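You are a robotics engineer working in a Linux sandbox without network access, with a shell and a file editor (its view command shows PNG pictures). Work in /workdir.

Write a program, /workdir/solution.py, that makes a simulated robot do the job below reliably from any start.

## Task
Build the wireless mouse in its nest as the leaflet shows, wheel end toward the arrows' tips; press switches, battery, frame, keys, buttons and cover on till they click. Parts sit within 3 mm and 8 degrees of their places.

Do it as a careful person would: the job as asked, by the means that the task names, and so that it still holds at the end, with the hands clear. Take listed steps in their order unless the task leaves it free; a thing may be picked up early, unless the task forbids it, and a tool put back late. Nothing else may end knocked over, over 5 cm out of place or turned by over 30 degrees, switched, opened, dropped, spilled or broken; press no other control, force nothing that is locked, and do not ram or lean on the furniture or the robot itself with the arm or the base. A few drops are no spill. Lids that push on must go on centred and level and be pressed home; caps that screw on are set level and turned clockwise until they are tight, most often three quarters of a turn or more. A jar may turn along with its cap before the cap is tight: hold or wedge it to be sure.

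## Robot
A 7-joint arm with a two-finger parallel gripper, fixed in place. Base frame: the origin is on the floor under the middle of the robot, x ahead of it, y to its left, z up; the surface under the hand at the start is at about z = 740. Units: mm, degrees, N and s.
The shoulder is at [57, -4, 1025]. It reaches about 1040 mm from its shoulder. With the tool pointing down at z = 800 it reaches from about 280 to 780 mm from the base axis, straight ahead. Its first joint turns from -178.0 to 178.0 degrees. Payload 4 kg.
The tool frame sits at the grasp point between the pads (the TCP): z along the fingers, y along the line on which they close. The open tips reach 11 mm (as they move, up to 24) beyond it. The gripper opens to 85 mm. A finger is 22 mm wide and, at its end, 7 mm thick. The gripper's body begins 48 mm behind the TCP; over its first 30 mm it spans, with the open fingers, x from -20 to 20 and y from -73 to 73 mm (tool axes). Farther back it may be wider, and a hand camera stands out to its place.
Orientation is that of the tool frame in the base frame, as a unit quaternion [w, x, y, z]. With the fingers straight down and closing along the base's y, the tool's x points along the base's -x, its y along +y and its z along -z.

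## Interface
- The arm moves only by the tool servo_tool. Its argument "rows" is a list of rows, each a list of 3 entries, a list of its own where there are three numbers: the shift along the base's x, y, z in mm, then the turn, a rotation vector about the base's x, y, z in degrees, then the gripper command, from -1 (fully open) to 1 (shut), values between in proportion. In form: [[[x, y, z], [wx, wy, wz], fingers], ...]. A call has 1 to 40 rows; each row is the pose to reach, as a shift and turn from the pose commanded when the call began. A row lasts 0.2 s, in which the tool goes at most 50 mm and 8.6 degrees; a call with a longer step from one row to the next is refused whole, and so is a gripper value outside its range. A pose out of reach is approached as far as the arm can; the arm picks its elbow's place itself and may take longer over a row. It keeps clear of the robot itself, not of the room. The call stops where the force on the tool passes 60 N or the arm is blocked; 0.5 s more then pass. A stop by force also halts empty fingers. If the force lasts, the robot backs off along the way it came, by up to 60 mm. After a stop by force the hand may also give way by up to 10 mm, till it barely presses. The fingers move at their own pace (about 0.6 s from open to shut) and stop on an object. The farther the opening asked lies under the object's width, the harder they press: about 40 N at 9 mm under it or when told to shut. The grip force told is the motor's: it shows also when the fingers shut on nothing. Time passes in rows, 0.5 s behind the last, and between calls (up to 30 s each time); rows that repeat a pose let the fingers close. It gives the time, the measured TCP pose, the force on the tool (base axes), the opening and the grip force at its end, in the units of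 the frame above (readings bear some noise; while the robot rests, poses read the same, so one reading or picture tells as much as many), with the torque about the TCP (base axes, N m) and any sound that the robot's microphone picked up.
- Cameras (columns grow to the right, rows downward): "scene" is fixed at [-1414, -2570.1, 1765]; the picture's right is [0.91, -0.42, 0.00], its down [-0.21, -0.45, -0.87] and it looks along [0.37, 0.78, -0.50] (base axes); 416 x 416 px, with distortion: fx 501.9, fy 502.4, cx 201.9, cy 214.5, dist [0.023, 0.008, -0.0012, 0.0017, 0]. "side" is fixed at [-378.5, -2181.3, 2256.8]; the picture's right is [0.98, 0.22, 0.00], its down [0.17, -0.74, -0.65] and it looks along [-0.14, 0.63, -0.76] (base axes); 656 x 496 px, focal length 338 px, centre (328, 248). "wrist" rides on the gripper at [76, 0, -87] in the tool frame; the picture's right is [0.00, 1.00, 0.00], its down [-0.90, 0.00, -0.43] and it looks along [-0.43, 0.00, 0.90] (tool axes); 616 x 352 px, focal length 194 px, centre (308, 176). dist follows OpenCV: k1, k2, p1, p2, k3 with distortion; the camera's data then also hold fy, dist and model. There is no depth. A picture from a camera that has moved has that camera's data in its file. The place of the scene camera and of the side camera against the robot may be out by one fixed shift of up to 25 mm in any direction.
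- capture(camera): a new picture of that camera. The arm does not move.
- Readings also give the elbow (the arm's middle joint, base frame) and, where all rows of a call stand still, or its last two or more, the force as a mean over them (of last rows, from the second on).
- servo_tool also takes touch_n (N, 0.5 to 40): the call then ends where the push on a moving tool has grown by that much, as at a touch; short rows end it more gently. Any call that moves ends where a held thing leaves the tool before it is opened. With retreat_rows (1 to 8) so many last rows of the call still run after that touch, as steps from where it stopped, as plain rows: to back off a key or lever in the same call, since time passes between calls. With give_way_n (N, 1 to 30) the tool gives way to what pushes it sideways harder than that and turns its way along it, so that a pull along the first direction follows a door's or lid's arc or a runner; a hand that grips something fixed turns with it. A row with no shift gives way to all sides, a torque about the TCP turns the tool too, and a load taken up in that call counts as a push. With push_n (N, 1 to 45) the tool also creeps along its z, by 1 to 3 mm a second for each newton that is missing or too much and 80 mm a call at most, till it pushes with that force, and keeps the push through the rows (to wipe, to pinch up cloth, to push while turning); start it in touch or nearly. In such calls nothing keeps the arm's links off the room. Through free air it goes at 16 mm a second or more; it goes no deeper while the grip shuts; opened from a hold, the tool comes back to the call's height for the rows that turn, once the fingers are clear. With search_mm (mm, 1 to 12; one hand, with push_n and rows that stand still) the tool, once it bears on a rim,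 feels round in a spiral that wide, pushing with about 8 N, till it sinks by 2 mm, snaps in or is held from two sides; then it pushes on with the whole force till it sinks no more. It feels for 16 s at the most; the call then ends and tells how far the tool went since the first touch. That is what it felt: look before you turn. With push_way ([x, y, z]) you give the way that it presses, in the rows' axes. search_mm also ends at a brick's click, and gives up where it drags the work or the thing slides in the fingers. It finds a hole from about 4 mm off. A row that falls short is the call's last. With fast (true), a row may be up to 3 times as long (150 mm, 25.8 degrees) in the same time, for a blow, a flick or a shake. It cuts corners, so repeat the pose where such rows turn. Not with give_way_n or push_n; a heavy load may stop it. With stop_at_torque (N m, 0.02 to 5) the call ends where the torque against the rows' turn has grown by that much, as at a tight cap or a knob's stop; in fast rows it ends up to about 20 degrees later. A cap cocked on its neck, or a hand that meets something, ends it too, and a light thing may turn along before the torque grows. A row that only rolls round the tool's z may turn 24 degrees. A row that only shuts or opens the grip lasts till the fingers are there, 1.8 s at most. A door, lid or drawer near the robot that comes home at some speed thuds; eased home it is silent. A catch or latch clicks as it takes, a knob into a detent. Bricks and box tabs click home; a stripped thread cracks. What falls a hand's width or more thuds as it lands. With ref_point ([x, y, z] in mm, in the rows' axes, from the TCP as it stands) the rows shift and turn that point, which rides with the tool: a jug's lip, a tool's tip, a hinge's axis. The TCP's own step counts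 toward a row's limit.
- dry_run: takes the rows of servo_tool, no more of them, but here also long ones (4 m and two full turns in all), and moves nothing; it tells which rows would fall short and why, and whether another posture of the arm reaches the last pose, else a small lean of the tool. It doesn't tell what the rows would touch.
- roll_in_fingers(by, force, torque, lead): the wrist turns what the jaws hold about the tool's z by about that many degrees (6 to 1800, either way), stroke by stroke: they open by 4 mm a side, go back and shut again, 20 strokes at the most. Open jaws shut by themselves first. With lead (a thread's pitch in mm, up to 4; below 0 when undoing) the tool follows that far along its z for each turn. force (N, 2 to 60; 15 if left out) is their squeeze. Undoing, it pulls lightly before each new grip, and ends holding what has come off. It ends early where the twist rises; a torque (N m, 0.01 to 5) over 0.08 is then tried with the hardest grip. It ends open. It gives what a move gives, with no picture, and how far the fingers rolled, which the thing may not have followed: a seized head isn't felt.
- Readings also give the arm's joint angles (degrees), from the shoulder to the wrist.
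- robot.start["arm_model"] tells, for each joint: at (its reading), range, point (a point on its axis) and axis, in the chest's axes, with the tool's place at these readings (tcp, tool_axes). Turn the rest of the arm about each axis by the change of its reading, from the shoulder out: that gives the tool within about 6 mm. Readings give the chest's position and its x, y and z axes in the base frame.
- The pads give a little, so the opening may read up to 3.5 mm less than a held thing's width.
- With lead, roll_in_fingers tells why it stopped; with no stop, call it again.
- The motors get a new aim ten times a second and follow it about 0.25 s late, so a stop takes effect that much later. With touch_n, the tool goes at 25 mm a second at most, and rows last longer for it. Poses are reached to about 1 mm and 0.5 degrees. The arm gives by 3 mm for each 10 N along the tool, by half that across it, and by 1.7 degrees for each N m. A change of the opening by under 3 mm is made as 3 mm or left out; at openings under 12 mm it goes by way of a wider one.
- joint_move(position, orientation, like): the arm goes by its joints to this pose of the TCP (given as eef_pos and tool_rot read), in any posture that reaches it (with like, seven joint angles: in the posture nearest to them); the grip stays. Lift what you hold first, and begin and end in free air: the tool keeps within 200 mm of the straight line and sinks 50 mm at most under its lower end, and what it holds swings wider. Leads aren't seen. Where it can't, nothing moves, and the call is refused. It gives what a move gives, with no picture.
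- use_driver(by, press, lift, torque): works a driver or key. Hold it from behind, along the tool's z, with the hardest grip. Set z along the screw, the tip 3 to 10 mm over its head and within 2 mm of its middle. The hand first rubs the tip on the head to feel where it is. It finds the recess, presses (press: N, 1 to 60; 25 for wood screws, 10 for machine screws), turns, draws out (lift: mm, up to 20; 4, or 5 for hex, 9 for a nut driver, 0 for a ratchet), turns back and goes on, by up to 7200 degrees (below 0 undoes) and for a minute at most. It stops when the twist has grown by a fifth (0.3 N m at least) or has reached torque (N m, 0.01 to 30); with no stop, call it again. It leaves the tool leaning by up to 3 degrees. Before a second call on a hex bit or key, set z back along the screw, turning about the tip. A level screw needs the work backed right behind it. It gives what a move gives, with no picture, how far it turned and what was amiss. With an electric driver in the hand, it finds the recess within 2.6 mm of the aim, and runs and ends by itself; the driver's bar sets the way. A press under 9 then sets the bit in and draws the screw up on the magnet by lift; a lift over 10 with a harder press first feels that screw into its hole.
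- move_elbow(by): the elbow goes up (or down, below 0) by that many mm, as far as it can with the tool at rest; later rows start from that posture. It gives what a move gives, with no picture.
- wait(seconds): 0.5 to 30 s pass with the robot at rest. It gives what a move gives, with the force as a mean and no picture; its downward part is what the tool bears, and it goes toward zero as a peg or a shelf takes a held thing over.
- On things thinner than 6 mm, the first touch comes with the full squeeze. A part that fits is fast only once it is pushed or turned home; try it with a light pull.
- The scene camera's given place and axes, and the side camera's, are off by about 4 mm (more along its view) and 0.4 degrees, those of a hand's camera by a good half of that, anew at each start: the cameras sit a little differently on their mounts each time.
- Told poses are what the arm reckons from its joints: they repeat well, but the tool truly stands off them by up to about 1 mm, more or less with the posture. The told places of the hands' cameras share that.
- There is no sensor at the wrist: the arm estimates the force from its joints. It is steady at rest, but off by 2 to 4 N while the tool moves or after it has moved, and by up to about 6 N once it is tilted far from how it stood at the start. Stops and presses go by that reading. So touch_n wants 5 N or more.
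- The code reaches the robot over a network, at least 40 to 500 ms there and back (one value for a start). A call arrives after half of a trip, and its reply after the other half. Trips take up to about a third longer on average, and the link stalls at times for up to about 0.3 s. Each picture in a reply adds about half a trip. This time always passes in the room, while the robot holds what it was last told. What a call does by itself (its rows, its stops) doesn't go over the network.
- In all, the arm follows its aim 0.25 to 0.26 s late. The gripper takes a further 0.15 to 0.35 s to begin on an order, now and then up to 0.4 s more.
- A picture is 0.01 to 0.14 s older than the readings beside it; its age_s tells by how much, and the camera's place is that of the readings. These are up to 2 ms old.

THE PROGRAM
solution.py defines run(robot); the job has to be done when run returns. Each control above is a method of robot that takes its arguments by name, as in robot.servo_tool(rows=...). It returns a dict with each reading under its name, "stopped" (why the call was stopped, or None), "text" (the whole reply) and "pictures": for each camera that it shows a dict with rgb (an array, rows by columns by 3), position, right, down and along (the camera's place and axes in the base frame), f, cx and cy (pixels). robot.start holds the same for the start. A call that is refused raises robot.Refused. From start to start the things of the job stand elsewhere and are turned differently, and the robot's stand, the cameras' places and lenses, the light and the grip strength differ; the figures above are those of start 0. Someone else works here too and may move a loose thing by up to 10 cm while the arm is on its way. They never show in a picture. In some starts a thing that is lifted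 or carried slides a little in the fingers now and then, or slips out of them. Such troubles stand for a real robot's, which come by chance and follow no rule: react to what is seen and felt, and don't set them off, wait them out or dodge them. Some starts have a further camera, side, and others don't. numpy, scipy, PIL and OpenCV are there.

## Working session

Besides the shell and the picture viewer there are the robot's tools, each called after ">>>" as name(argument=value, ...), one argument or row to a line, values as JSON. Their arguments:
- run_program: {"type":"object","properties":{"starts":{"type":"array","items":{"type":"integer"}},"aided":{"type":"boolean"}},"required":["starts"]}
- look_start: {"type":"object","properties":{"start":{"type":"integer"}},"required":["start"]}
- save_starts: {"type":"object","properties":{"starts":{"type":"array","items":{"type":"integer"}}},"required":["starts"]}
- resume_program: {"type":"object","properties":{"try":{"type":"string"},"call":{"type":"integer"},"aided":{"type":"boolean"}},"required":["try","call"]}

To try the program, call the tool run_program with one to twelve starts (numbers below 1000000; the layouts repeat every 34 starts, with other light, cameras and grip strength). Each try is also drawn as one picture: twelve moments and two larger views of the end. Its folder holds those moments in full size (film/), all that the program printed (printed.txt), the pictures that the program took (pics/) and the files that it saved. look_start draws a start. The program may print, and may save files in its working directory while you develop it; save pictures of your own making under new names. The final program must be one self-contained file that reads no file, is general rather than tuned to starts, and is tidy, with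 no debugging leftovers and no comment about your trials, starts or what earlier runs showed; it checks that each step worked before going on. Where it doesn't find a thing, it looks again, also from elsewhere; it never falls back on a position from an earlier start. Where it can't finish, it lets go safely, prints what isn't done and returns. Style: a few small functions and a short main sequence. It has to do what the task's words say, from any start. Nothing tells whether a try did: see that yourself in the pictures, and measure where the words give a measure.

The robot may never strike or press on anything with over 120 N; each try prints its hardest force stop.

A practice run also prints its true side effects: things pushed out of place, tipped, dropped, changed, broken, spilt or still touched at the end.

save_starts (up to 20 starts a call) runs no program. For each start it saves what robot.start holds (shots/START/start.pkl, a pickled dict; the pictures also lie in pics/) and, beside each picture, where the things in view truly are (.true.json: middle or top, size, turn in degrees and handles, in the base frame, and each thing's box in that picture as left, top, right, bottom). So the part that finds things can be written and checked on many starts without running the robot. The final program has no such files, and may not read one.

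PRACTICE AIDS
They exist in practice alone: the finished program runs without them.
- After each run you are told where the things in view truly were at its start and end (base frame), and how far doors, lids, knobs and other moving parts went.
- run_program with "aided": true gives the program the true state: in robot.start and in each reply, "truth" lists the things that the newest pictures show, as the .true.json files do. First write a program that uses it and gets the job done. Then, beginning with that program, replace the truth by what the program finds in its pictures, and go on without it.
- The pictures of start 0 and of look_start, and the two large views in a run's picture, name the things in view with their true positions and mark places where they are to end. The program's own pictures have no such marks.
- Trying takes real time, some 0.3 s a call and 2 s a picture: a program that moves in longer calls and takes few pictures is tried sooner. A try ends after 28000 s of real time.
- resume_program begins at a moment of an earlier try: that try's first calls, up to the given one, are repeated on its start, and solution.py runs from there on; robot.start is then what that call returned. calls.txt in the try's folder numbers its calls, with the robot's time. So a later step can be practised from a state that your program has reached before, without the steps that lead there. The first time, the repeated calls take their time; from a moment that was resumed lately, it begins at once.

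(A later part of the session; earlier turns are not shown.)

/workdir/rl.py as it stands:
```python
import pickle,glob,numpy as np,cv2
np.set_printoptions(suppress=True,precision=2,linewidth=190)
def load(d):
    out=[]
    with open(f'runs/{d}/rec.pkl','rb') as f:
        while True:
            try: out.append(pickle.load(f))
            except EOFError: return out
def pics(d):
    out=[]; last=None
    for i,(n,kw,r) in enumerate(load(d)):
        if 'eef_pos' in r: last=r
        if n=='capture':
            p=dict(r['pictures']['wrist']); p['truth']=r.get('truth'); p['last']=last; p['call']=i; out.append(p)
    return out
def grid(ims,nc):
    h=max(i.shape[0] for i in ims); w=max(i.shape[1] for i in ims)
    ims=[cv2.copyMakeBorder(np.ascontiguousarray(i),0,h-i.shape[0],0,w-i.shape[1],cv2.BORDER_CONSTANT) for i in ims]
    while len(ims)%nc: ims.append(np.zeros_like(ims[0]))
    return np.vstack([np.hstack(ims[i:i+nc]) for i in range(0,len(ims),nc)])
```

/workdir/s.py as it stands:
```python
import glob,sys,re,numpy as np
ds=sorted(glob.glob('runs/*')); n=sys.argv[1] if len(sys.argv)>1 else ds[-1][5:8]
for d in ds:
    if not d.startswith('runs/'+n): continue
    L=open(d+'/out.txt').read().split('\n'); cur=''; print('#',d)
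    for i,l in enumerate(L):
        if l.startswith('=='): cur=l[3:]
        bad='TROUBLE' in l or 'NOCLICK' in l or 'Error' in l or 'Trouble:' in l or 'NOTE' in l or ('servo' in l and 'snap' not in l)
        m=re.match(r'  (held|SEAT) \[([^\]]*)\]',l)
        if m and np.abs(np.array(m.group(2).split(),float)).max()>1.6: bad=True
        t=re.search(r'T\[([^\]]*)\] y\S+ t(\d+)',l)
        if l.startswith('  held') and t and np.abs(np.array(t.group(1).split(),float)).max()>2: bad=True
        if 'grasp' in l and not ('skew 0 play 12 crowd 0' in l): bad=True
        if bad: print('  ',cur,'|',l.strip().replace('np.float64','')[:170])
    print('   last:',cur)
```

>>> run_program(
  starts=[0,3,4,7,8,10],
  aided=true,
)

```text
start 0: the program ran to its end; ended at 1369 s after 772 calls; force stops 0; side effects: none; picture: runs/026_start0/film.png
truly, at the start (base frame, mm): mouse bottom middle [510.0, 145.0, 749.0], turned 113.0 degrees; sensor lens middle [459.0, 3.0, 746.0], turned -115.0 degrees; mouse board middle [547.0, 258.0, 757.0], turned -62.0 degrees; brass weight middle [296.0, -267.0, 747.0], turned -128.0 degrees; micro switch middle [370.0, 338.0, 743.0], turned 28.0 degrees; battery pack middle [745.0, -314.0, 746.0], turned -8.0 degrees; mouse frame middle [564.0, -85.0, 748.0], turned -90.0 degrees; speed key middle [383.0, -223.0, 743.0], turned 14.0 degrees; left mouse button middle [674.0, -210.0, 748.0], turned -45.0 degrees; right mouse button middle [358.0, -40.0, 748.0], turned -69.0 degrees; palm cover middle [572.0, -198.0, 748.0], turned -76.0 degrees; board rest middle [540.0, 254.0, 746.0], turned -62.0 degrees
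truly, at the end (base frame, mm): mouse bottom middle [584.0, 30.0, 759.0], turned -90.0 degrees; sensor lens middle [580.0, 30.0, 759.0], turned 90.0 degrees; mouse board middle [599.0, 30.0, 763.0], turned -90.0 degrees; scroll wheel middle [620.0, 216.0, 753.0], turned 21.0 degrees; brass weight middle [547.0, 44.0, 759.0], turned 165.0 degrees; brass weight middle [547.0, 30.0, 759.0], turned -125.0 degrees; battery pack middle [563.0, 30.0, 759.0], turned 90.0 degrees; mouse frame middle [584.0, 30.0, 766.0], turned -89.0 degrees; speed key middle [586.0, 30.0, 778.0], turned -89.0 degrees; speed key middle [597.0, 30.0, 778.0], turned -89.0 degrees; left mouse button middle [608.0, 47.0, 778.0], turned -90.0 degrees; right mouse button middle [358.0, -40.0, 748.0], turned -69.0 degrees; palm cover middle [572.0, -198.0, 748.0], turned -76.0 degrees; trackball board middle [594.0, -385.0, 757.0], turned -90.0 degrees; board rest middle [594.0, -385.0, 746.0], turned -90.0 degrees; red ball middle [699.0, -385.0, 765.0], turned -90.0 degrees

    ~~~~~~^^^^^^^^^^^^^^^^^^^^^
  File "solution.py", line 503, in go
    raise Trouble("the arm fell short")
<run_path>.Trouble: the arm fell short

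start 3: the program ran to its end; ended at 1490 s after 761 calls; force stops 0; side effects: none; picture: runs/026_start3/film.png
truly, at the start (base frame, mm): mouse bottom middle [373.0, 384.0, 749.0], turned 126.0 degrees; sensor lens middle [496.0, 519.0, 746.0], turned -25.0 degrees; mouse board middle [395.0, 561.0, 757.0], turned -60.0 degrees; brass weight middle [660.0, 187.0, 747.0], turned 34.0 degrees; brass weight middle [491.0, 284.0, 747.0], turned -74.0 degrees; brass weight middle [420.0, 341.0, 747.0], turned -77.0 degrees; micro switch middle [445.0, 463.0, 743.0], turned -173.0 degrees; battery pack middle [828.0, 239.0, 746.0], turned -66.0 degrees; mouse frame middle [624.0, 307.0, 748.0], turned 166.0 degrees; speed key middle [584.0, 380.0, 743.0], turned 23.0 degrees; left mouse button middle [828.0, 435.0, 748.0], turned -137.0 degrees; right mouse button middle [661.0, 52.0, 748.0], turned 156.0 degrees; palm cover middle [419.0, 230.0, 748.0], turned -149.0 degrees; board rest middle [388.0, 557.0, 746.0], turned -60.0 degrees; mouse leaflet middle [647.0, 636.0, 873.0], turned -47.0 degrees; trackball board middle [834.0, 148.0, 757.0], turned -45.0 degrees
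truly, at the end (base frame, mm): mouse bottom middle [534.0, 435.0, 759.0], turned -45.0 degrees; mouse board middle [545.0, 445.0, 763.0], turned -45.0 degrees; scroll wheel middle [444.0, 504.0, 753.0], turned 53.0 degrees; brass weight middle [508.0, 409.0, 759.0], turned -22.0 degrees; brass weight middle [518.0, 399.0, 759.0], turned -158.0 degrees; brass weight middle [497.0, 419.0, 759.0], turned -163.0 degrees; battery pack middle [518.0, 420.0, 759.0], turned -45.0 degrees; mouse frame middle [534.0, 435.0, 766.0], turned -45.0 degrees; speed key middle [535.0, 436.0, 778.0], turned 135.0 degrees; speed key middle [543.0, 444.0, 778.0], turned -45.0 degrees; left mouse button middle [538.0, 464.0, 778.0], turned -46.0 degrees; right mouse button middle [562.0, 440.0, 778.0], turned -44.0 degrees; palm cover middle [512.0, 413.0, 779.0], turned -45.0 degrees; board rest middle [388.0, 557.0, 746.0], turned -60.0 degrees; mouse leaflet middle [644.0, 641.0, 873.0], turned -47.0 degrees; wheel stand middle [336.0, 735.0, 750.0], turned -49.0 degrees

start 4: the program ran to its end; ended at 1349 s after 654 calls; force stops 0; side effects: none; picture: runs/026_start4/film.png
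truly, at the start (base frame, mm): mouse bottom middle [273.0, 425.0, 749.0], turned -87.0 degrees; sensor lens middle [253.0, 705.0, 746.0], turned -71.0 degrees; mouse board middle [227.0, 544.0, 757.0], turned -28.0 degrees; scroll wheel middle [282.0, 633.0, 758.0], turned 71.0 degrees; micro switch middle [135.0, 687.0, 743.0], turned 62.0 degrees; mouse frame middle [457.0, 359.0, 748.0], turned -22.0 degrees; left mouse button middle [596.0, 332.0, 748.0], turned 15.0 degrees; right mouse button middle [592.0, 450.0, 748.0], turned -19.0 degrees; palm cover middle [569.0, 248.0, 748.0], turned 38.0 degrees; board rest middle [224.0, 537.0, 746.0], turned -28.0 degrees; wheel stand middle [282.0, 633.0, 750.0], turned -19.0 degrees
truly, at the end (base frame, mm): mouse bottom middle [427.0, 470.0, 759.0], turned -45.0 degrees; mouse board middle [438.0, 482.0, 763.0], turned -45.0 degrees; scroll wheel middle [451.0, 494.0, 766.0], turned 45.0 degrees; brass weight middle [391.0, 454.0, 759.0], turned 56.0 degrees; brass weight middle [401.0, 445.0, 759.0], turned -165.0 degrees; brass weight middle [411.0, 434.0, 759.0], turned 121.0 degrees; battery pack middle [412.0, 455.0, 759.0], turned 135.0 degrees; mouse frame middle [427.0, 470.0, 766.0], turned -45.0 degrees; speed key middle [429.0, 472.0, 778.0], turned -45.0 degrees; speed key middle [437.0, 480.0, 778.0], turned 136.0 degrees; left mouse button middle [432.0, 499.0, 778.0], turned -46.0 degrees; right mouse button middle [456.0, 475.0, 778.0], turned -44.0 degrees; palm cover middle [405.0, 449.0, 779.0], turned -45.0 degrees; board rest middle [224.0, 536.0, 746.0], turned -28.0 degrees; wheel stand middle [282.0, 633.0, 750.0], turned -20.0 degrees; mouse leaflet middle [654.0, 660.0, 873.0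], turned -45.0 degrees

start 7: the program ran to its end; ended at 1145 s after 615 calls; force stops 0; side effects: none; picture: runs/026_start7/film.png
truly, at the start (base frame, mm): mouse bottom middle [473.0, 444.0, 749.0], turned -47.0 degrees; mouse board middle [417.0, 559.0, 757.0], turned -15.0 degrees; brass weight middle [581.0, 289.0, 747.0], turned 149.0 degrees; brass weight middle [640.0, 352.0, 747.0], turned -87.0 degrees; micro switch middle [374.0, 357.0, 743.0], turned -27.0 degrees; battery pack middle [538.0, 199.0, 746.0], turned 13.0 degrees; mouse frame middle [626.0, 151.0, 748.0], turned 128.0 degrees; left mouse button middle [719.0, 88.0, 748.0], turned 124.0 degrees; right mouse button middle [741.0, 321.0, 748.0], turned -136.0 degrees; palm cover middle [463.0, 179.0, 748.0], turned -141.0 degrees
truly, at the end (base frame, mm): mouse bottom middle [534.0, 364.0, 759.0], turned -45.0 degrees; mouse board middle [545.0, 375.0, 763.0], turned -45.0 degrees; scroll wheel middle [557.0, 388.0, 766.0], turned 46.0 degrees; brass weight middle [498.0, 348.0, 759.0], turned 86.0 degrees; brass weight middle [508.0, 338.0, 759.0], turned -148.0 degrees; brass weight middle [518.0, 328.0, 759.0], turned -133.0 degrees; battery pack middle [519.0, 349.0, 759.0], turned -45.0 degrees; mouse frame middle [534.0, 364.0, 766.0], turned -45.0 degrees; speed key middle [543.0, 373.0, 778.0], turned -45.0 degrees; speed key middle [535.0, 365.0, 778.0], turned -44.0 degrees; left mouse button middle [539.0, 393.0, 778.0], turned -46.0 degrees; right mouse button middle [563.0, 369.0, 778.0], turned -45.0 degrees; palm cover middle [512.0, 342.0, 779.0], turned -45.0 degrees; board rest middle [415.0, 551.0, 746.0], turned -15.0 degrees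; mouse leaflet middle [730.0, 563.0, 873.0], turned -49.0 degrees; wheel stand middle [301.0, 540.0, 750.0], turned -54.0 degrees

start 8: the program ran to its end; ended at 1478 s after 721 calls; force stops 0; side effects: none; picture: runs/026_start8/film.png
truly, at the start (base frame, mm): mouse bottom middle [429.0, 249.0, 749.0], turned -138.0 degrees; mouse board middle [358.0, 650.0, 757.0], turned -64.0 degrees; battery pack middle [711.0, 319.0, 746.0], turned 161.0 degrees; mouse frame middle [515.0, 623.0, 748.0], turned 76.0 degrees; left mouse button middle [471.0, 325.0, 748.0], turned -24.0 degrees; right mouse button middle [571.0, 355.0, 748.0], turned -29.0 degrees; palm cover middle [567.0, 228.0, 748.0], turned -114.0 degrees; board rest middle [351.0, 646.0, 746.0], turned -64.0 degrees
truly, at the end (base frame, mm): mouse bottom middle [498.0, 470.0, 759.0], turned -45.0 degrees; mouse board middle [320.0, 552.0, 745.0], turned -90.0 degrees; scroll wheel middle [428.0, 552.0, 753.0], turned 56.0 degrees; brass weight middle [482.0, 434.0, 759.0], turned -27.0 degrees; brass weight middle [472.0, 444.0, 759.0], turned -73.0 degrees; brass weight middle [462.0, 454.0, 759.0], turned -45.0 degrees; battery pack middle [483.0, 455.0, 759.0], turned 135.0 degrees; mouse frame middle [498.0, 470.0, 766.0], turned -45.0 degrees; speed key middle [508.0, 480.0, 778.0], turned 136.0 degrees; speed key middle [499.0, 472.0, 778.0], turned 135.0 degrees; left mouse button middle [503.0, 499.0, 778.0], turned -46.0 degrees; right mouse button middle [527.0, 475.0, 778.0], turned -44.0 degrees; palm cover middle [476.0, 449.0, 779.0], turned -45.0 degrees; board rest middle [351.0, 646.0, 746.0], turned -64.0 degrees; wheel stand middle [432.0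, 710.0, 750.0], turned -17.0 degrees; mouse leaflet middle [719.0, 678.0, 873.0], turned -49.0 degrees

start 10: the program ran to its end; ended at 787 s after 399 calls; force stops 0; side effects: none; picture: runs/026_start10/film.png
truly, at the start (base frame, mm): mouse bottom middle [394.0, 10.0, 749.0], turned 138.0 degrees; sensor lens middle [415.0, 166.0, 746.0], turned 140.0 degrees; mouse board middle [667.0, 66.0, 757.0], turned -57.0 degrees; scroll wheel middle [706.0, 190.0, 758.0], turned 7.0 degrees; battery pack middle [365.0, -342.0, 746.0], turned -15.0 degrees; mouse frame middle [620.0, -302.0, 748.0], turned -178.0 degrees; left mouse button middle [505.0, -362.0, 748.0], turned 122.0 degrees; right mouse button middle [496.0, -210.0, 748.0], turned 108.0 degrees; palm cover middle [406.0, -230.0, 748.0], turned -167.0 degrees
truly, at the end (base frame, mm): mouse bottom middle [584.0, -120.0, 759.0], turned -90.0 degrees; mouse board middle [599.0, -121.0, 763.0], turned -90.0 degrees; scroll wheel middle [618.0, -120.0, 766.0], turned 0.0 degrees; brass weight middle [547.0, -121.0, 759.0], turned -154.0 degrees; brass weight middle [547.0, -107.0, 759.0], turned -34.0 degrees; brass weight middle [547.0, -135.0, 759.0], turned -66.0 degrees; micro switch middle [594.0, -121.0, 763.0], turned 91.0 degrees; battery pack middle [563.0, -120.0, 759.0], turned 90.0 degrees; mouse frame middle [581.0, -117.0, 771.0], turned -92.0 degrees; speed key middle [658.0, -212.0, 743.0], turned -110.0 degrees; speed key middle [704.0, -243.0, 743.0], turned -113.0 degrees; left mouse button middle [505.0, -362.0, 748.0], turned 122.0 degrees; right mouse button middle [496.0, -210.0, 748.0], turned 108.0 degrees; board rest middle [660.0, 62.0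, 746.0], turned -57.0 degrees; mouse leaflet middle [870.0, -124.0, 873.0], turned -88.0 degrees; trackball board middle [594.0, -535.0, 757.0], turned -90.0 degrees

    ~~~~~~^^^^^^^^^^^^^^^^^^^^^
  File "solution.py", line 503, in go
    raise Trouble("the arm fell short")
<run_path>.Trouble: the arm fell short
```

```bash
cd /workdir; python s.py
```

```text
# runs/026_start0
   lens call 62 | servo [6] [0.79 0.22 3.52]  [-1.8, 0.9, 6.5] 8.0
   lens call 62 | servo [] [0.69 0.22 3.62]  [0.2, 1.3, 0.0] 12.1
   switch call 101 | grasp skew 0 play 12 crowd 2 [589.76 154.03  -0.  ]
   switch call 220 | servo [] [-77.3  224.3   -0.73] stopped in row 7: the held thing left the too [0.4, 1.4, 1.4] 0.0
   switch call 220 | TROUBLE 252 stopped in row 7: the held thing left the tool; the commanded pose is now the measured one t 466.5 in nest [-260.76  -48.84   73.66]
   switch call 220 | servo [] [-10.49  94.95  13.4 ] stopped in row 14: the held thing left the to [-1.4, 2.6, 1.0] 0.0
   switch call 220 | TROUBLE 292 stopped in row 14: the held thing left the tool; the commanded pose is now the measured one t 526.4 in nest [-77.43  22.08  73.86]
   wheel call 348 | TROUBLE 370 it has been moved t 649.6 in nest [-329.22  104.7    57.66]
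   wheel call 348 | TROUBLE 408 it has been moved t 704.2 in nest [-329.42  104.8    57.96]
   wheel call 348 | TROUBLE 415 it has been moved t 713.9 in nest [-328.92  105.1    57.96]
   wheel call 348 | TROUBLE 422 it has been moved t 723.5 in nest [-329.52  105.     57.36]
   wheel call 348 | NOTE gave up
   key call 546 | grasp skew -24 play 12 crowd 0 [748.92  64.39  40.  ]
   key call 546 | TROUBLE 553 the fingers missed it t 947.6 in nest [238.27 195.81  16.07]
   key call 546 | grasp skew -12 play 12 crowd 0 [747.79  63.37  40.  ]
   key call 546 | held [-0.33 -0.15  0.  ] [-0.01  0.   -0.35] 0.22 16.0 z 764.83 T[ 3.1  4.  -3.2] y71 t92 z[764.0, 772.0]
   key call 546 | TROUBLE 564 it doesn't sit in the fingers as it should t 965.4 in nest [237.78 194.41  38.27]
   key call 546 | held [-0.76 -0.05  0.  ] [-0.    0.01 -0.03] 0.49 15.6 z 767.64 T[-0.7 -0.5 -2.3] y-89 t92 z[765.0, 774.0]
   key call 546 | NOTE swing refused
   key call 546 | TROUBLE 621 the held thing left the tool; the commanded pose is now the measured one t 1085.8 in nest [441.74 -93.22  72.77]
   key call 670 | TROUBLE 687 it doesn't sit in the fingers as it should t 1211.6 in nest [ 444.08 -110.52   38.67]
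   key call 670 | held [-0.55 -0.   -0.  ] [ 0.    0.   -0.01] 0.32 7.1 z 765.68 T[-1.  -0.2 -2.3] y90 t91 z[763.0, 772.0]
   key call 670 | NOTE swing refused
   right button call 766 | servo [] [106.13  20.83   5.25]  [-0.9, 0.4, 1.2] 50.8 [('out of reach, approached as far as the arm can', 'row 15 (row 15: joint 4 at its end (1 is at the shoulder); sho
   right button call 766 | servo [] [132.69  19.71  14.46]  [-2.2, -0.4, 1.7] 50.8 [('out of reach, approached as far as the arm can', 'row 1 (row 1: joint 4 at its end (1 is at the shoulder); shor
   right button call 766 | TROUBLE 768 the arm fell short t 1366.9 in nest [ 151.23 -176.09   66.46]
   right button call 766 | servo [] [132.69  19.51  14.46]  [-2.4, -0.4, 1.8] 50.8
   right button call 766 | servo [] [133.19  19.81  14.56]  [-1.5, 1.6, 0.2] 50.8
   right button call 766 | <run_path>.Trouble: the arm fell short
   right button call 766 | <run_path>.Trouble: the arm fell short
   last: right button call 766
# runs/026_start10
   frame call 365 | held [ 0.22  0.11 -0.02] [-0.02 -0.41  0.11] 0.3 57.6 z 762.5 T[-0.  -1.2  8.2] y-1 t15 z[740.0, 785.0]
   frame call 365 | held [ 0.01  0.14 -0.02] [ 0.04 -0.42 -0.19] 0.33 57.6 z 795.03 T[ 0.9 -0.3  7.7] y-0 t15 z[772.0, 817.0]
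   frame call 365 | servo [8, 3] [  1.9  -0.8 -11.6] stopped in row 2: it sank and bears again, or [-0.8, -1.3, 2.4] 57.6 [('the tool went since the first touch', [2.1, -0.2, -5.9])]
   frame call 365 | NOTE SEARCH [0.75 0.62 5.81] stopped in row 2: it sank and bears again, or is held from two sides; the commanded pose is now the measured one
   frame call 365 | held [ 0.15 -0.12  0.02] [-0.1   0.02  0.12] 0.38 57.6 z 794.44 T[0.2 0.2 4.1] y-0 t0 z[790.0, 806.0]
   frame call 365 | servo [8, 3] [-1.3  0.9 -0.1]  [0.3, -3.1, 9.5] 57.6 [('the tool went since the first touch', [-1.1, 0.6, -0.1])]
   frame call 365 | NOTE SEARCH [-0.29 -0.45  5.64] None
   frame call 365 | servo [] [-4.37  2.97 -5.58]  [-1.8, -0.1, 0.9] 57.6
   frame call 365 | TROUBLE 397 the arm fell short t 783.8 in nest [-2.95 -7.53 56.18]
   frame call 365 | servo [] [-4.27  2.97 -5.58]  [-1.8, -0.1, 1.2] 57.6
   frame call 365 | servo [] [-4.37  3.57 -6.08]  [-0.3, -0.3, 0.2] 57.6
   frame call 365 | <run_path>.Trouble: the arm fell short
   frame call 365 | <run_path>.Trouble: the arm fell short
   last: frame call 365
# runs/026_start3
   switch call 150 | servo [6] [0.7  0.65 3.77]  [0.1, -0.8, 6.1] 12.8
   switch call 150 | servo [] [0.7  0.65 2.97]  [1.1, -0.3, 1.9] 15.7
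   switch call 195 | held [0.   0.04 0.  ] [ 0.   -0.    0.12] 0.73 12.8 z 766.59 T[ 0.6  0.7 -2.2] y1 t22 z[768.0, 777.0]
   wheel call 240 | TROUBLE 328 it has been moved t 642.0 in nest [-352.2    71.21   58.25]
   wheel call 240 | TROUBLE 335 it has been moved t 652.4 in nest [-352.2    70.5    58.85]
   wheel call 240 | TROUBLE 401 it is nowhere to be seen t 761.0 in nest [-324.84   12.1    52.15]
   wheel call 240 | NOTE gave up
   key call 530 | grasp skew 0 play 8 crowd 1 [656.32  34.79 -12.  ]
   key call 592 | servo [5] [0.1  0.78 3.12]  [-1.8, 0.6, 4.2] 8.8
   key call 592 | servo [] [0.1  0.68 3.12]  [-0.2, 1.2, -0.9] 20.8
   left button call 641 | grasp skew 24 play 12 crowd 0 [879.59  38.43  50.  ]
   left button call 641 | servo [] [0.66 1.28 6.41]  [-1.6, 1.0, 4.8] 24.3
   left button call 641 | TROUBLE 648 the fingers missed it t 1256.0 in nest [214.31 205.38  17.17]
   left button call 641 | servo [] [0.66 1.88 8.01]  [-1.0, 2.4, 2.9] 29.6
   last: cover call 728
# runs/026_start4
   lens call 64 | servo [6] [-0.3   0.22  3.44]  [-0.8, -1.4, 3.2] 8.0
   lens call 64 | servo [] [-0.5   0.12  3.44]  [0.3, -0.5, -2.3] 10.8
   board call 96 | servo [6] [-0.25  0.43  3.5 ]  [-0.3, -1.8, 3.7] 14.0
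   board call 96 | servo [] [-0.35  0.43  3.6 ]  [0.4, -1.0, -1.3] 18.0
   switch call 156 | SEAT [ 0.15 -1.62  0.  ] 0.54 0.83 T[ 0.9 -0.7  0.3] y179 t0 z[760.0, 767.0]
   switch call 214 | servo [] [-10.11  29.71 -18.45] stopped in row 12: the held thing left the to [-0.6, -0.7, -2.8] 0.0
   switch call 214 | TROUBLE 229 stopped in row 12: the held thing left the tool; the commanded pose is now the measured one t 481.9 in nest [-323.14  -77.93   95.33]
   key call 458 | NOTE swing refused
   last: cover call 622
# runs/026_start7
   lens call 65 | servo [5] [0.17 0.66 2.99]  [-1.7, -1.1, 6.2] 19.9
   lens call 65 | servo [] [0.07 0.56 3.09]  [-0.7, -0.1, 1.5] 31.9
   switch call 164 | servo [6] [0.3  0.57 4.16]  [-1.1, -0.3, 7.3] 12.9
   switch call 164 | servo [] [0.4  0.27 3.46]  [-0.4, 0.4, 1.2] 15.7
   weight call 322 | servo [6] [-0.43  0.51  3.78]  [0.3, -1.0, 6.1] 10.1
   weight call 322 | servo [] [-0.63  0.41  3.68]  [1.5, -0.2, 0.8] 13.7
   last: cover call 586
# runs/026_start8
   board call 85 | TROUBLE 170 it is nowhere to be seen t 309.5 in nest [386.47 -34.7   62.96]
   board call 85 | NOTE gave up
   switch call 170 | TOP -6.47 [ 0.5   0.8  -8.37] NOCLICK
   switch call 170 | TOP -6.67 [ 0.4   0.3  -8.17] NOCLICK
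   switch call 170 | TOP -6.47 [ 0.3   0.2  -8.27] NOCLICK
   switch call 170 | TROUBLE 225 it doesn't click t 443.6 in nest [ 5.28 10.4  63.76]
   switch call 170 | NOTE gave up
   switch call 225 | SEAT [-2.75 -1.06 -0.  ] -0.1 0.71 T[-3.3  3.1  2.1] y180 t11 z[757.0, 766.0]
   switch call 225 | TOP -1.57 [ 0.36  2.41 -1.67] NOCLICK
   switch call 225 | TOP -1.47 [ 0.36  0.21 -1.57] NOCLICK
   switch call 225 | TOP -1.47 [ 2.36  2.71 -1.87] NOCLICK
   switch call 225 | TROUBLE 276 it doesn't click t 566.8 in nest [-22.22  32.54  63.36]
   switch call 225 | NOTE gave up
   switch call 276 | servo [5] [ 0.55 -0.22  3.03]  [-1.7, -1.0, 5.1] 7.2
   switch call 276 | servo [] [ 0.35 -0.22  3.13]  [-0.4, -0.2, 0.5] 19.1
   switch call 276 | TOP -1.57 [ 1.41  1.19 -1.67] NOCLICK
   switch call 276 | TOP -1.57 [ 0.71  0.39 -1.67] NOCLICK
   switch call 276 | servo [6] [-0.39 -0.51  4.33]  [0.3, -1.8, 6.6] 0.0
   switch call 276 | TOP -1.67 [ 2.51  2.59 -1.87] NOCLICK
   switch call 276 | TROUBLE 342 it doesn't click t 722.9 in nest [23.1  32.46 63.46]
   switch call 276 | NOTE gave up
   wheel call 342 | TROUBLE 368 it has been moved t 770.0 in nest [-214.75  120.6    59.06]
   wheel call 342 | TROUBLE 375 it has been moved t 779.5 in nest [-213.48  120.32   58.86]
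   wheel call 342 | TROUBLE 382 it has been moved t 789.2 in nest [-213.76  120.6    58.26]
   wheel call 342 | TROUBLE 389 it has been moved t 798.9 in nest [-213.91  120.04   58.36]
   wheel call 342 | NOTE gave up
   weight call 391 | servo [6] [ 0.07 -0.05  3.8 ]  [-0.5, 0.4, 5.0] 9.9
   weight call 391 | servo [] [-0.03 -0.15  3.8 ]  [0.5, 1.4, -0.2] 13.6
   key call 528 | grasp skew 0 play 12 crowd 1 [609.45 161.78 -12.  ]
   last: cover call 696
```

```bash
cd /workdir; cat > tl.py <<'E'
from rl import *
import sys
d=sys.argv[1]; names=sys.argv[2].split(','); last={}
for i,(n,kw,r) in enumerate(load(d)):
    if 'clock' in r: t=r['clock']
    for T in r.get('truth') or []:
        if any(x in T['name'] for x in names):
            key=(T['name'],tuple(T['centre']),T['yaw'],T['tilt'])
            if not any(k[0]==key[0] and np.abs(np.array(k[1])-key[1]).max()<2 and abs(k[3]-key[3])<5 for k in last):
                last[key]=1
                if len(sys.argv)<4 or int(sys.argv[3])<=i<=int(sys.argv[4]): print(i,t,*key,T['foot_top_z'])
E
python tl.py 026_start0 wheel; python tl.py 026_start3 wheel;  python tl.py 026_start8 'wheel,mouse board'; python tl.py 026_start10 frame; python tl.py 026_start0 switch 220 348;  python tl.py 026_start4 switch 214 260; grep -E "grip t|TROUBLE" runs/026_start0/out.txt | sed -n 7,14p | cut -c1-100;  grep -B3 TROUBLE runs/026_start4/out.txt | cut -c1-100
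```

```text
11 21.7 scroll wheel (691.0, 359.0, 758.0) -13.0 90 [743.0, 773.0]
11 21.7 wheel stand (691.0, 359.0, 750.0) -103.0 0 [740.0, 760.0]
356 630.6 scroll wheel (691.0, 359.0, 780.0) -17.0 89 [764.0, 795.0]
358 633.4 scroll wheel (619.0, 216.0, 777.0) 17.0 89 [762.0, 793.0]
360 635.3 scroll wheel (620.0, 216.0, 758.0) 17.0 89 [743.0, 774.0]
361 637.4 scroll wheel (620.0, 216.0, 753.0) 17.0 89 [737.0, 768.0]
10 22.8 wheel stand (337.0, 736.0, 750.0) -49.0 0 [740.0, 760.0]
15 29.1 scroll wheel (336.0, 736.0, 758.0) 41.0 90 [743.0, 773.0]
248 506.1 scroll wheel (336.0, 735.0, 780.0) 42.0 90 [765.0, 795.0]
250 509.7 scroll wheel (419.0, 471.0, 839.0) -129.0 90 [824.0, 854.0]
251 512.3 scroll wheel (444.0, 504.0, 857.0) 53.0 90 [842.0, 873.0]
252 514.3 scroll wheel (444.0, 504.0, 777.0) 54.0 90 [762.0, 792.0]
254 516.7 scroll wheel (444.0, 504.0, 758.0) 54.0 90 [743.0, 773.0]
255 519.6 scroll wheel (444.0, 504.0, 753.0) 54.0 90 [738.0, 768.0]
0 0.0 mouse board (358.0, 650.0, 757.0) -64.0 0 [752.0, 761.0]
12 24.1 wheel stand (432.0, 710.0, 750.0) -17.0 0 [740.0, 760.0]
23 40.4 scroll wheel (432.0, 710.0, 758.0) 73.0 90 [743.0, 773.0]
93 177.0 mouse board (359.0, 648.0, 779.0) -64.0 1 [774.0, 784.0]
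95 180.0 mouse board (320.0, 552.0, 768.0) -90.0 1 [763.0, 774.0]
97 182.4 mouse board (320.0, 552.0, 749.0) -90.0 1 [744.0, 755.0]
98 185.5 mouse board (320.0, 552.0, 745.0) -90.0 0 [740.0, 750.0]
350 739.6 scroll wheel (432.0, 710.0, 780.0) 73.0 90 [765.0, 796.0]
352 742.8 scroll wheel (405.0, 518.0, 840.0) -123.0 90 [825.0, 855.0]
353 745.4 scroll wheel (428.0, 551.0, 858.0) 55.0 90 [842.0, 873.0]
354 747.4 scroll wheel (428.0, 552.0, 777.0) 55.0 90 [762.0, 792.0]
356 749.7 scroll wheel (428.0, 552.0, 759.0) 55.0 90 [743.0, 774.0]
357 752.8 scroll wheel (428.0, 552.0, 753.0) 55.0 90 [738.0, 768.0]
0 0.0 mouse frame (620.0, -302.0, 748.0) -178.0 0 [740.0, 755.0]
373 723.1 mouse frame (620.0, -301.0, 762.0) -177.0 15 [740.0, 785.0]
375 727.5 mouse frame (583.0, -120.0, 795.0) -90.0 15 [772.0, 817.0]
377 729.9 mouse frame (583.0, -119.0, 782.0) -90.0 15 [760.0, 805.0]
378 731.3 mouse frame (583.0, -120.0, 786.0) -90.0 14 [764.0, 808.0]
380 735.8 mouse frame (582.0, -120.0, 776.0) -90.0 9 [760.0, 793.0]
381 739.3 mouse frame (584.0, -120.0, 767.0) -90.0 0 [759.0, 775.0]
382 741.4 mouse frame (585.0, -120.0, 794.0) -90.0 0 [786.0, 802.0]
383 743.2 mouse frame (584.0, -120.0, 798.0) -90.0 0 [790.0, 806.0]
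385 745.6 mouse frame (584.0, -120.0, 786.0) -90.0 0 [778.0, 794.0]
386 747.0 mouse frame (583.0, -120.0, 789.0) -90.0 0 [781.0, 798.0]
397 783.8 mouse frame (580.0, -117.0, 788.0) -90.0 0 [780.0, 796.0]
398 785.6 mouse frame (581.0, -117.0, 771.0) -92.0 12 [751.0, 791.0]
231 425.8 micro switch (370.0, 338.0, 766.0) -62.0 90 [763.0, 769.0]
233 428.0 micro switch (440.0, 334.0, 849.0) -100.0 90 [846.0, 852.0]
234 434.9 micro switch (476.0, 375.0, 851.0) -113.0 22 [846.0, 855.0]
235 436.5 micro switch (476.0, 376.0, 771.0) -113.0 22 [767.0, 775.0]
237 438.4 micro switch (475.0, 376.0, 753.0) -113.0 22 [748.0, 757.0]
238 441.5 micro switch (476.0, 376.0, 744.0) -113.0 22 [740.0, 749.0]
239 442.9 micro switch (475.0, 374.0, 744.0) -113.0 0 [740.0, 747.0]
250 464.2 micro switch (475.0, 374.0, 766.0) -113.0 0 [763.0, 770.0]
252 466.5 micro switch (519.0, 319.0, 744.0) -141.0 0 [740.0, 747.0]
290 522.5 micro switch (518.0, 319.0, 766.0) -141.0 0 [762.0, 769.0]
292 526.4 micro switch (600.0, 142.0, 744.0) 141.0 0 [740.0, 747.0]
330 583.2 micro switch (600.0, 143.0, 767.0) 141.0 0 [763.0, 770.0]
332 586.3 micro switch (617.0, 12.0, 788.0) 90.0 0 [784.0, 792.0]
334 588.5 micro switch (617.0, 13.0, 769.0) 90.0 0 [765.0, 772.0]
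335 589.7 micro switch (617.0, 13.0, 772.0) 90.0 0 [769.0, 776.0]
337 593.4 micro switch (617.0, 13.0, 764.0) 90.0 0 [761.0, 768.0]
227 478.1 micro switch (136.0, 687.0, 767.0) 152.0 90 [764.0, 770.0]
229 481.9 micro switch (121.0, 661.0, 743.0) -38.0 90 [740.0, 746.0]
  grip t 324.7 12.8 12.6 [-0.44  0.02 -0.53] hover 0.74 [0.2  0.09 0.21]
  grip t 368.9 12.8 12.6 [-0.17  0.12 -0.37] hover 0.85 [ 0.3  -0.18  0.27]
  grip t 424.1 12.8 12.6 [ 0.24 -0.07  0.14] hover 0.82 [0.19 0.1  0.17]
  grip t 462.6 12.8 12.6 [ 0.24 -0.31  0.3 ] hover 0.82 [0.11 0.22 0.23]
  TROUBLE 252 stopped in row 7: the held thing left the tool; the commanded pose is now the measured
  grip t 520.9 12.8 12.6 [-0.75  0.19  0.07] hover 0.78 [0.11 0.1  0.1 ]
  TROUBLE 292 stopped in row 14: the held thing left the tool; the commanded pose is now the measure
  grip t 581.6 12.8 12.6 [-0.53  0.14  0.04] hover 0.81 [0.18 0.04 0.07]
  held [-1.1   0.01  0.  ] [ 0.01 -0.01 -0.55] 0.75 12.8 z 765.98 T[ 0.4  1.5 -1. ] y88 t90 z[764.0,
  spot [172.   648.   740.37] -25 68
    servo [] [-10.11  29.71 -18.45] stopped in row 12: the held thing left the to [-0.6, -0.7, -2.8]
  TROUBLE 229 stopped in row 12: the held thing left the tool; the commanded pose is now the measure
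```

```bash
cd /workdir; grep -B3 -A4 "swing refused" runs/026_start4/out.txt runs/026_start0/out.txt | cut -d- -f2- | cut -c1-150; python - <<'E'
from rl import *
for d,lo,hi in (('026_start4',466,490),):
    for i,(n,kw,r) in enumerate(load(d)):
        if lo<=i<=hi and 'joint angles' in r: print(i,n,r['eef_pos'],r['joint angles'],len(kw.get('rows',[])))
print(load('026_start4')[0][2]['arm_model']['range'])
E
sed -n '/left button call 641/,/right button/p' runs/026_start3/out.txt | cut -c1-170 | head -24
```

```text
  grip t 1007.2 9.2 8.6 [ 0.08 -0.47 -0.17] hover 0.81 [0.29 0.23 0.2 ]
  held [-0.51 -0.02  0.  ] [-0.    0.03 -0.59] 0.76 9.2 z 765.25 T[ 0.5 -0.8 -0.8] y-91 t90 z[762.0, 770.0]
  spot [140.   552.   740.37] -25 68
runs/026_start4/out.txt:    NOTE swing refused
  held [ 0.17 -0.02  0.  ] [-0.01  0.   -0.17] 0.84 9.2 z 766.48 T[ 1.6 -1.3 -1.1] y-177 t10 z[767.0, 783.0]
    swing [89.6, 36.9, 11.7, 88.9, -8.8, 55.1, 7.7] None
  examine key [ 10.82   9.93 -16.14   0.91   0.95] {'key': 0.77} [138.3  552.44 740.37] 53.76 T[ 0.3  0.4 -0.1] y180 t0 z[740.0, 755.0]
  white [0.89 0.  ]
-
  grip t 1040.0 7.1 8.6 [ 0.26  0.09 -0.22] hover 0.51 [ 0.01 -1.32 -0.25]
  held [-0.65  0.   -0.  ] [ 0.    0.01 -0.01] 0.48 7.1 z 765.97 T[ 0.1 -0.8 -1. ] y89 t90 z[763.0, 772.0]
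  spot [ 524.   -312.    740.04] 25 68
runs/026_start0/out.txt:    NOTE swing refused
  held [-0.04  0.    0.  ] [ 0.    0.   -0.01] 0.45 6.8 z 764.84 T[ 1.6 -0.4 -0.7] y91 t10 z[765.0, 782.0]
    swing [-27.9, 37.1, 11.4, 88.5, -8.3, 55.2, 6.9] None
  examine key [ 12.49   9.87 -12.85   0.87   0.97] {'key': 0.5} [ 521.3  -310.31  740.04] -9.09 T[-0.7  0.7 -0.4] y91 t0 z[740.0, 755.0]
  white [0.05 0.  ]
-
  grip t 1242.3 7.1 8.6 [-0.01 -0.15 -0.09] hover 0.45 [-1.71  0.31 -0.17]
  held [-0.55 -0.   -0.  ] [ 0.    0.   -0.01] 0.32 7.1 z 765.68 T[-1.  -0.2 -2.3] y90 t91 z[763.0, 772.0]
  spot [ 556.   -264.    740.04] 25 68
runs/026_start0/out.txt:    NOTE swing refused
  held [-0.01  0.    0.  ] [ 0.    0.   -0.02] 0.39 6.8 z 765.26 T[ 1.8 -1.  -1.3] y89 t11 z[766.0, 783.0]
    swing [-20.8, 37.4, 13.5, 88.1, -9.8, 55.4, 8.3] None
  examine key [ 12.38   9.96 -12.72   0.85   0.95] {'key': 0.5} [ 553.1  -263.34  740.04] -264.4 T[ 0.1 -0.3 -0.4] y-172 t0 z[740.0, 755.0]
  white [0.75 0.  ]
466 servo_tool [432.8, 611.1, 788.7] [55.9, 63.8, -1.2, 48.1, -4.7, 59.6, 33.2] 5
468 servo_tool [379.7, 583.4, 791.8] [64.9, 55.2, 8.0, 67.4, -9.2, 48.0, 6.0] 8
470 servo_tool [379.7, 583.4, 773.8] [64.8, 56.7, 7.7, 67.9, -9.3, 45.9, 6.1] 5
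471 servo_tool [379.7, 583.3, 765.9] [64.7, 57.3, 7.6, 68.1, -9.3, 45.0, 6.2] 12
472 servo_tool [379.4, 583.2, 765.5] [64.9, 57.4, 7.8, 67.9, -9.2, 45.3, 5.9] 3
473 servo_tool [379.7, 583.3, 779.6] [65.0, 56.2, 7.9, 67.6, -8.9, 46.7, 5.7] 4
474 servo_tool [354.7, 537.1, 813.0] [65.0, 53.6, 8.2, 65.5, -7.3, 61.7, 4.6] 6
476 servo_tool [354.7, 537.1, 813.0] [65.0, 53.6, 8.2, 65.5, -7.3, 61.6, 4.6] 3
477 servo_tool [380.9, 583.6, 790.8] [63.7, 62.7, 7.8, 49.4, -7.8, 68.3, 3.5] 6
479 servo_tool [380.4, 584.3, 764.9] [64.1, 64.7, 7.9, 49.8, -7.6, 66.0, 3.1] 11
480 servo_tool [380.5, 584.3, 765.1] [64.0, 64.7, 7.9, 49.8, -7.6, 66.0, 3.2] 3
481 servo_tool [381.0, 584.6, 787.1] [64.0, 63.2, 7.8, 48.9, -7.4, 68.3, 3.0] 5
483 servo_tool [348.2, 536.8, 789.9] [62.7, 54.7, 2.6, 67.6, -2.8, 57.7, 27.2] 8
485 servo_tool [348.3, 536.7, 771.5] [62.7, 56.2, 2.4, 68.1, -2.7, 55.7, 27.2] 5
486 servo_tool [348.3, 537.3, 764.1] [62.7, 56.9, 2.4, 68.2, -2.7, 55.0, 27.1] 12
487 servo_tool [347.1, 537.9, 763.8] [62.7, 56.9, 2.3, 68.2, -2.7, 54.9, 27.1] 3
488 servo_tool [347.8, 536.5, 777.1] [62.7, 55.7, 2.3, 68.1, -2.5, 56.2, 27.0] 4
489 servo_tool [323.0, 489.7, 813.2] [66.9, 46.6, 9.4, 81.2, -8.6, 52.8, 6.6] 8
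[[-175.0, 175.0], [-126.0, 126.0], [-175.0, 175.0], [2.0, 145.0], [-175.0, 175.0], [-117.0, 117.0], [-175.0, 175.0]]
== left button call 641
  examine left button [56.76 23.99 22.46  0.38  1.93] {'left button': 0.86, 'right button': 0.48} [827.53 435.36 740.24] -136.47 T[-0.6  0.3  0.1] y1 t0 z[740.0, 756.0]
```

```bash
cd /workdir; python - <<'E'
from rl import *
for d,lo,hi in (('026_start4',540,556),('026_start0',762,769)):
    L=load(d)
    for i,(n,kw,r) in enumerate(L):
        if 'joint angles' in r and (r['joint angles'][3]>137 or r['joint angles'][5]<-20 ) and i>440 and n!='start': print(d[4:],i,n[:5],r['eef_pos'],r['joint angles'],len(kw.get('rows',[])))
E
awk '/left button call 641/{p=1} p' runs/026_start3/out.txt | cut -c1-170 | head -22;  awk '/key call 546/{p=1} p' runs/026_start0/out.txt | cut -c1-170 | head -32
```

```text
start4 545 joint [572.6, 168.6, 868.8] [-18.6, 51.1, -16.9, 132.1, 46.8, -59.1, 11.3] 0
start4 546 servo [572.4, 169.6, 789.2] [-17.4, 65.6, -14.3, 128.4, 46.5, -66.5, 19.7] 5
start4 548 servo [572.8, 169.2, 770.0] [-17.2, 68.8, -13.8, 127.1, 46.7, -67.7, 21.1] 5
start4 549 servo [572.8, 169.3, 764.4] [-17.3, 70.0, -13.7, 126.5, 47.0, -68.4, 21.7] 12
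start4 550 servo [572.9, 169.3, 764.4] [-17.3, 70.0, -13.7, 126.5, 47.0, -68.4, 21.7] 3
start4 551 servo [572.7, 169.3, 779.3] [-17.5, 67.6, -14.2, 127.7, 46.7, -67.5, 20.9] 4
start4 552 servo [572.3, 169.2, 868.4] [-19.2, 51.6, -17.9, 132.2, 46.3, -58.9, 12.4] 4
start0 577 joint [561.5, -295.6, 866.7] [-68.6, 47.9, -27.2, 123.0, 41.1, -37.2, 8.4] 0
start0 578 servo [560.8, -294.7, 786.8] [-65.6, 60.2, -21.9, 121.3, 39.7, -46.4, 16.1] 5
start0 580 servo [561.2, -294.6, 767.3] [-65.1, 63.1, -20.9, 120.4, 39.6, -48.2, 17.5] 5
start0 581 servo [561.2, -294.7, 761.6] [-64.9, 64.0, -20.7, 120.1, 39.6, -48.7, 17.9] 11
start0 582 servo [561.2, -294.6, 761.6] [-64.9, 64.0, -20.7, 120.1, 39.6, -48.7, 17.9] 3
start0 583 servo [561.0, -294.7, 776.4] [-65.3, 61.7, -21.3, 120.9, 39.6, -47.5, 16.8] 4
start0 584 servo [561.6, -294.9, 866.8] [-68.4, 47.9, -26.7, 123.1, 41.5, -37.8, 8.0] 5
start0 602 servo [503.7, -308.8, 868.5] [-97.5, 70.8, -57.1, 131.3, 19.4, -37.1, 57.0] 12
start0 603 servo [503.0, -308.2, 787.6] [-96.6, 83.7, -50.6, 127.7, 27.1, -40.7, 62.1] 5
start0 605 servo [503.6, -308.8, 769.3] [-96.5, 86.3, -49.3, 126.2, 29.1, -40.9, 62.5] 5
start0 606 servo [503.4, -308.9, 762.6] [-96.5, 87.3, -48.8, 125.7, 29.9, -41.1, 62.6] 12
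start0 607 servo [503.4, -308.9, 762.6] [-96.5, 87.3, -48.8, 125.7, 29.9, -41.1, 62.6] 3
start0 608 servo [503.3, -308.7, 777.4] [-96.4, 85.0, -49.6, 126.9, 28.6, -41.0, 61.9] 4
start0 609 servo [503.8, -308.4, 868.5] [-97.6, 70.9, -57.1, 131.2, 19.5, -36.9, 57.1] 5
start0 636 joint [551.6, -309.2, 869.0] [-75.3, 55.2, -30.2, 124.9, 42.5, -47.6, 16.7] 0
start0 637 servo [552.0, -309.3, 788.8] [-72.6, 67.7, -25.4, 121.8, 42.8, -54.9, 23.3] 5
start0 639 servo [551.3, -309.9, 769.5] [-72.4, 70.5, -24.5, 120.6, 43.5, -56.2, 24.3] 5
start0 640 servo [551.0, -309.9, 762.2] [-72.5, 71.7, -24.2, 119.7, 44.8, -56.2, 24.3] 11
start0 641 servo [551.1, -309.8, 761.5] [-72.2, 71.2, -24.0, 119.8, 44.1, -55.8, 24.4] 3
start0 642 servo [552.0, -310.1, 776.5] [-72.3, 69.0, -24.7, 120.7, 43.7, -54.9, 23.6] 4
start0 643 servo [551.4, -310.0, 868.7] [-74.8, 54.7, -29.5, 124.8, 42.9, -47.4, 15.6] 5
start0 706 servo [534.8, -263.3, 868.6] [-91.6, 70.8, -56.9, 130.8, 20.4, -36.7, 56.2] 12
start0 707 servo [535.0, -262.6, 787.9] [-90.2, 83.1, -50.5, 127.2, 27.3, -40.5, 61.1] 5
start0 709 servo [535.2, -262.9, 769.0] [-90.1, 85.8, -49.1, 125.9, 29.3, -40.9, 61.6] 5
start0 710 servo [535.1, -262.5, 762.4] [-90.2, 87.1, -48.6, 125.3, 30.5, -41.2, 61.8] 11
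start0 711 servo [534.9, -263.0, 761.0] [-90.3, 87.3, -48.5, 125.2, 30.7, -41.1, 61.8] 3
start0 712 servo [535.0, -262.4, 775.2] [-90.1, 85.1, -49.3, 126.4, 29.3, -41.2, 61.2] 4
start0 713 servo [535.3, -262.9, 868.0] [-91.5, 70.6, -56.9, 130.7, 20.2, -36.5, 56.2] 5
start0 767 servo [414.8, -120.0, 816.0] [-78.1, 69.7, -86.0, 145.2, 113.6, 62.1, -80.0] 22
start0 768 servo [407.9, -120.9, 816.5] [-82.9, 70.5, -86.4, 145.0, 112.5, 57.5, -72.5] 5
start0 769 servo [407.9, -121.1, 816.5] [-82.9, 70.5, -86.4, 145.0, 112.5, 57.5, -72.5] 3
start0 770 servo [408.4, -120.8, 841.6] [-84.8, 65.9, -90.3, 143.7, 105.6, 54.8, -69.5] 3
== left button call 641
  examine left button [56.76 23.99 22.46  0.38  1.93] {'left button': 0.86, 'right button': 0.48} [827.53 435.36 740.24] -136.47 T[-0.6  0.3  0.1] y1 t0 z[740.0, 756.0]
  grasp skew 24 play 12 crowd 0 [879.59  38.43  50.  ]
    servo [] [0.66 1.28 6.41]  [-1.6, 1.0, 4.8] 24.3 
  grip t 1256.0 24.3 55.6 [-6.   -0.18  3.09] hover 0.69 [ 0.48 -0.19  0.42]
  TROUBLE 648 the fingers missed it t 1256.0 in nest [214.31 205.38  17.17]
    servo [] [0.66 1.88 8.01]  [-1.0, 2.4, 2.9] 29.6 
  examine left button [57.27 24.32 22.68  0.39  2.  ] {'left button': 0.83, 'right button': 0.45} [858.   400.33 740.24] -151.03 T[-0.2  0.3  0.1] y-0 t0 z[740.0, 756.0]
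  grasp skew 0 play 12 crowd 0 [888.1    2.33  40.  ]
  grip t 1276.0 55.7 55.6 [-0.75  0.25 -0.21] hover 0.9 [ 0.11 -0.13 -0.01]
  held [0.43 0.29 0.02] [ 0.04 -0.03  0.15] 0.83 55.7 z 762.35 T[-0.5 -0.3  0.2] y-0 t0 z[762.0, 778.0]
  spot [620.   328.   740.24] 0 40.0
    swing [29.2, 38.1, -1.7, 104.9, -20.1, -2.8, 20.7] None
  held [0.04 0.12 0.02] [ 0.04 -0.04  0.06] 0.85 55.7 z 765.36 T[-0.2 -0.4 -0.7] y-1 t1 z[765.0, 782.0]
    swing [36.2, 50.2, 13.4, 61.7, -11.3, 69.1, 7.0] None
  examine left button [56.63 24.91 22.34  0.36  1.85] {'left button': 0.82, 'right button': 0.48} [620.05 328.98 740.24] -149.49 T[-0.1 -0.1  0.1] y-0 t0 z[740.0, 756.0]
  grasp skew 0 play 12 crowd 0 [ 649.44 -179.92    0.  ]
  grip t 1319.6 55.7 55.6 [-0.32  0.05 -0.14] hover 0.87 [-0.01  0.01  0.01]
  held [-0.68  0.03 -0.01] [-0.01 -0.1   0.83] 0.68 55.7 z 762.15 T[ 0.6  1.2 -0.9] y-1 t1 z[763.0, 780.0]
  held [-0.02  0.04 -0.01] [-0.   -0.08 -0.11] 0.74 55.7 z 794.0 T[-0.3 -0.2 -1.1] y-1 t2 z[794.0, 812.0]
  base [0.32 0.34 0.  ] 0.08 0.55
  DEPTH [-0.43  0.54  3.92]
== key call 546
  examine key [ 17.61  11.56 -14.08   0.92   0.99] {'key': 0.69} [ 779.98 -202.39  743.39] -17.8 T[0.2 0.3 0.4] y99 t90 z[740.0, 747.0]
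  white [-0.05  0.  ]
  grasp skew -24 play 12 crowd 0 [748.92  64.39  40.  ]
  grip t 947.6 18.4 15.1 [-0.01 -0.57 -0.24] hover 0.82 [ 0.01 -0.18  0.1 ]
  TROUBLE 553 the fingers missed it t 947.6 in nest [238.27 195.81  16.07]
  examine key [ 17.45  11.66 -14.55   0.92   1.  ] {'key': 0.72} [ 791.05 -207.75  743.39] -210.82 T[-0.4  0.1  0.4] y100 t90 z[740.0, 747.0]
  white [ 0.   -0.04]
  grasp skew -12 play 12 crowd 0 [747.79  63.37  40.  ]
  grip t 963.8 16.0 15.1 [-0.13 -0.04 -0.06] hover 0.91 [-0.05 -0.15  0.12]
  held [-0.33 -0.15  0.  ] [-0.01  0.   -0.35] 0.22 16.0 z 764.83 T[ 3.1  4.  -3.2] y71 t92 z[764.0, 772.0]
  TROUBLE 564 it doesn't sit in the fingers as it should t 965.4 in nest [237.78 194.41  38.27]
  examine key [ 17.44   9.88 -14.09   0.91   0.96] {'key': 0.65} [ 783.76 -198.22  743.39] -46.35 T[-1.  -0.7 -0.6] y-90 t90 z[740.0, 749.0]
  white [-0.05  0.  ]
  grasp skew 0 play 12 crowd 0 [751.68  59.95  60.  ]
  grip t 982.5 15.6 15.1 [0.37 0.3  0.  ] hover 0.58 [ 0.36  0.14 -0.33]
  held [ 0.35 -0.07  0.  ] [-0.    0.   -0.03] 0.31 15.6 z 766.57 T[-0.6 -0.5 -1.4] y-89 t92 z[763.0, 773.0]
  spot [ 572.   -296.    740.04] 25 60.0
    swing [-68.6, 47.9, -27.2, 123.0, 41.1, -37.2, 8.4] None
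  held [-0.76 -0.05  0.  ] [-0.    0.01 -0.03] 0.49 15.6 z 767.64 T[-0.7 -0.5 -2.3] y-89 t92 z[765.0, 774.0]
    swing [-19.4, 42.4, 19.8, 79.4, -15.0, 60.6, 11.3] None
  examine key [ 17.54   9.69 -16.41   0.99   0.99] {'key': 0.56} [ 570.52 -303.01  743.39] 84.57 T[-1.8 -0.5 -0.6] y91 t90 z[740.0, 749.0]
  white [ 0.   -0.04]
  white [-0.05 -0.04]
  white [-0.05 -0.22]
  grasp skew 0 play 12 crowd 0 [586.1  113.64 -12.  ]
  grip t 1040.0 7.1 8.6 [ 0.26  0.09 -0.22] hover 0.51 [ 0.01 -1.32 -0.25]
  held [-0.65  0.   -0.  ] [ 0.    0.01 -0.01] 0.48 7.1 z 765.97 T[ 0.1 -0.8 -1. ] y89 t90 z[763.0, 772.0]
  spot [ 524.   -312.    740.04] 25 68
    NOTE swing refused
  held [-0.04  0.    0.  ] [ 0.    0.   -0.01] 0.45 6.8 z 764.84 T[ 1.6 -0.4 -0.7] y91 t10 z[765.0, 782.0]
    swing [-27.9, 37.1, 11.4, 88.5, -8.3, 55.2, 6.9] None
```

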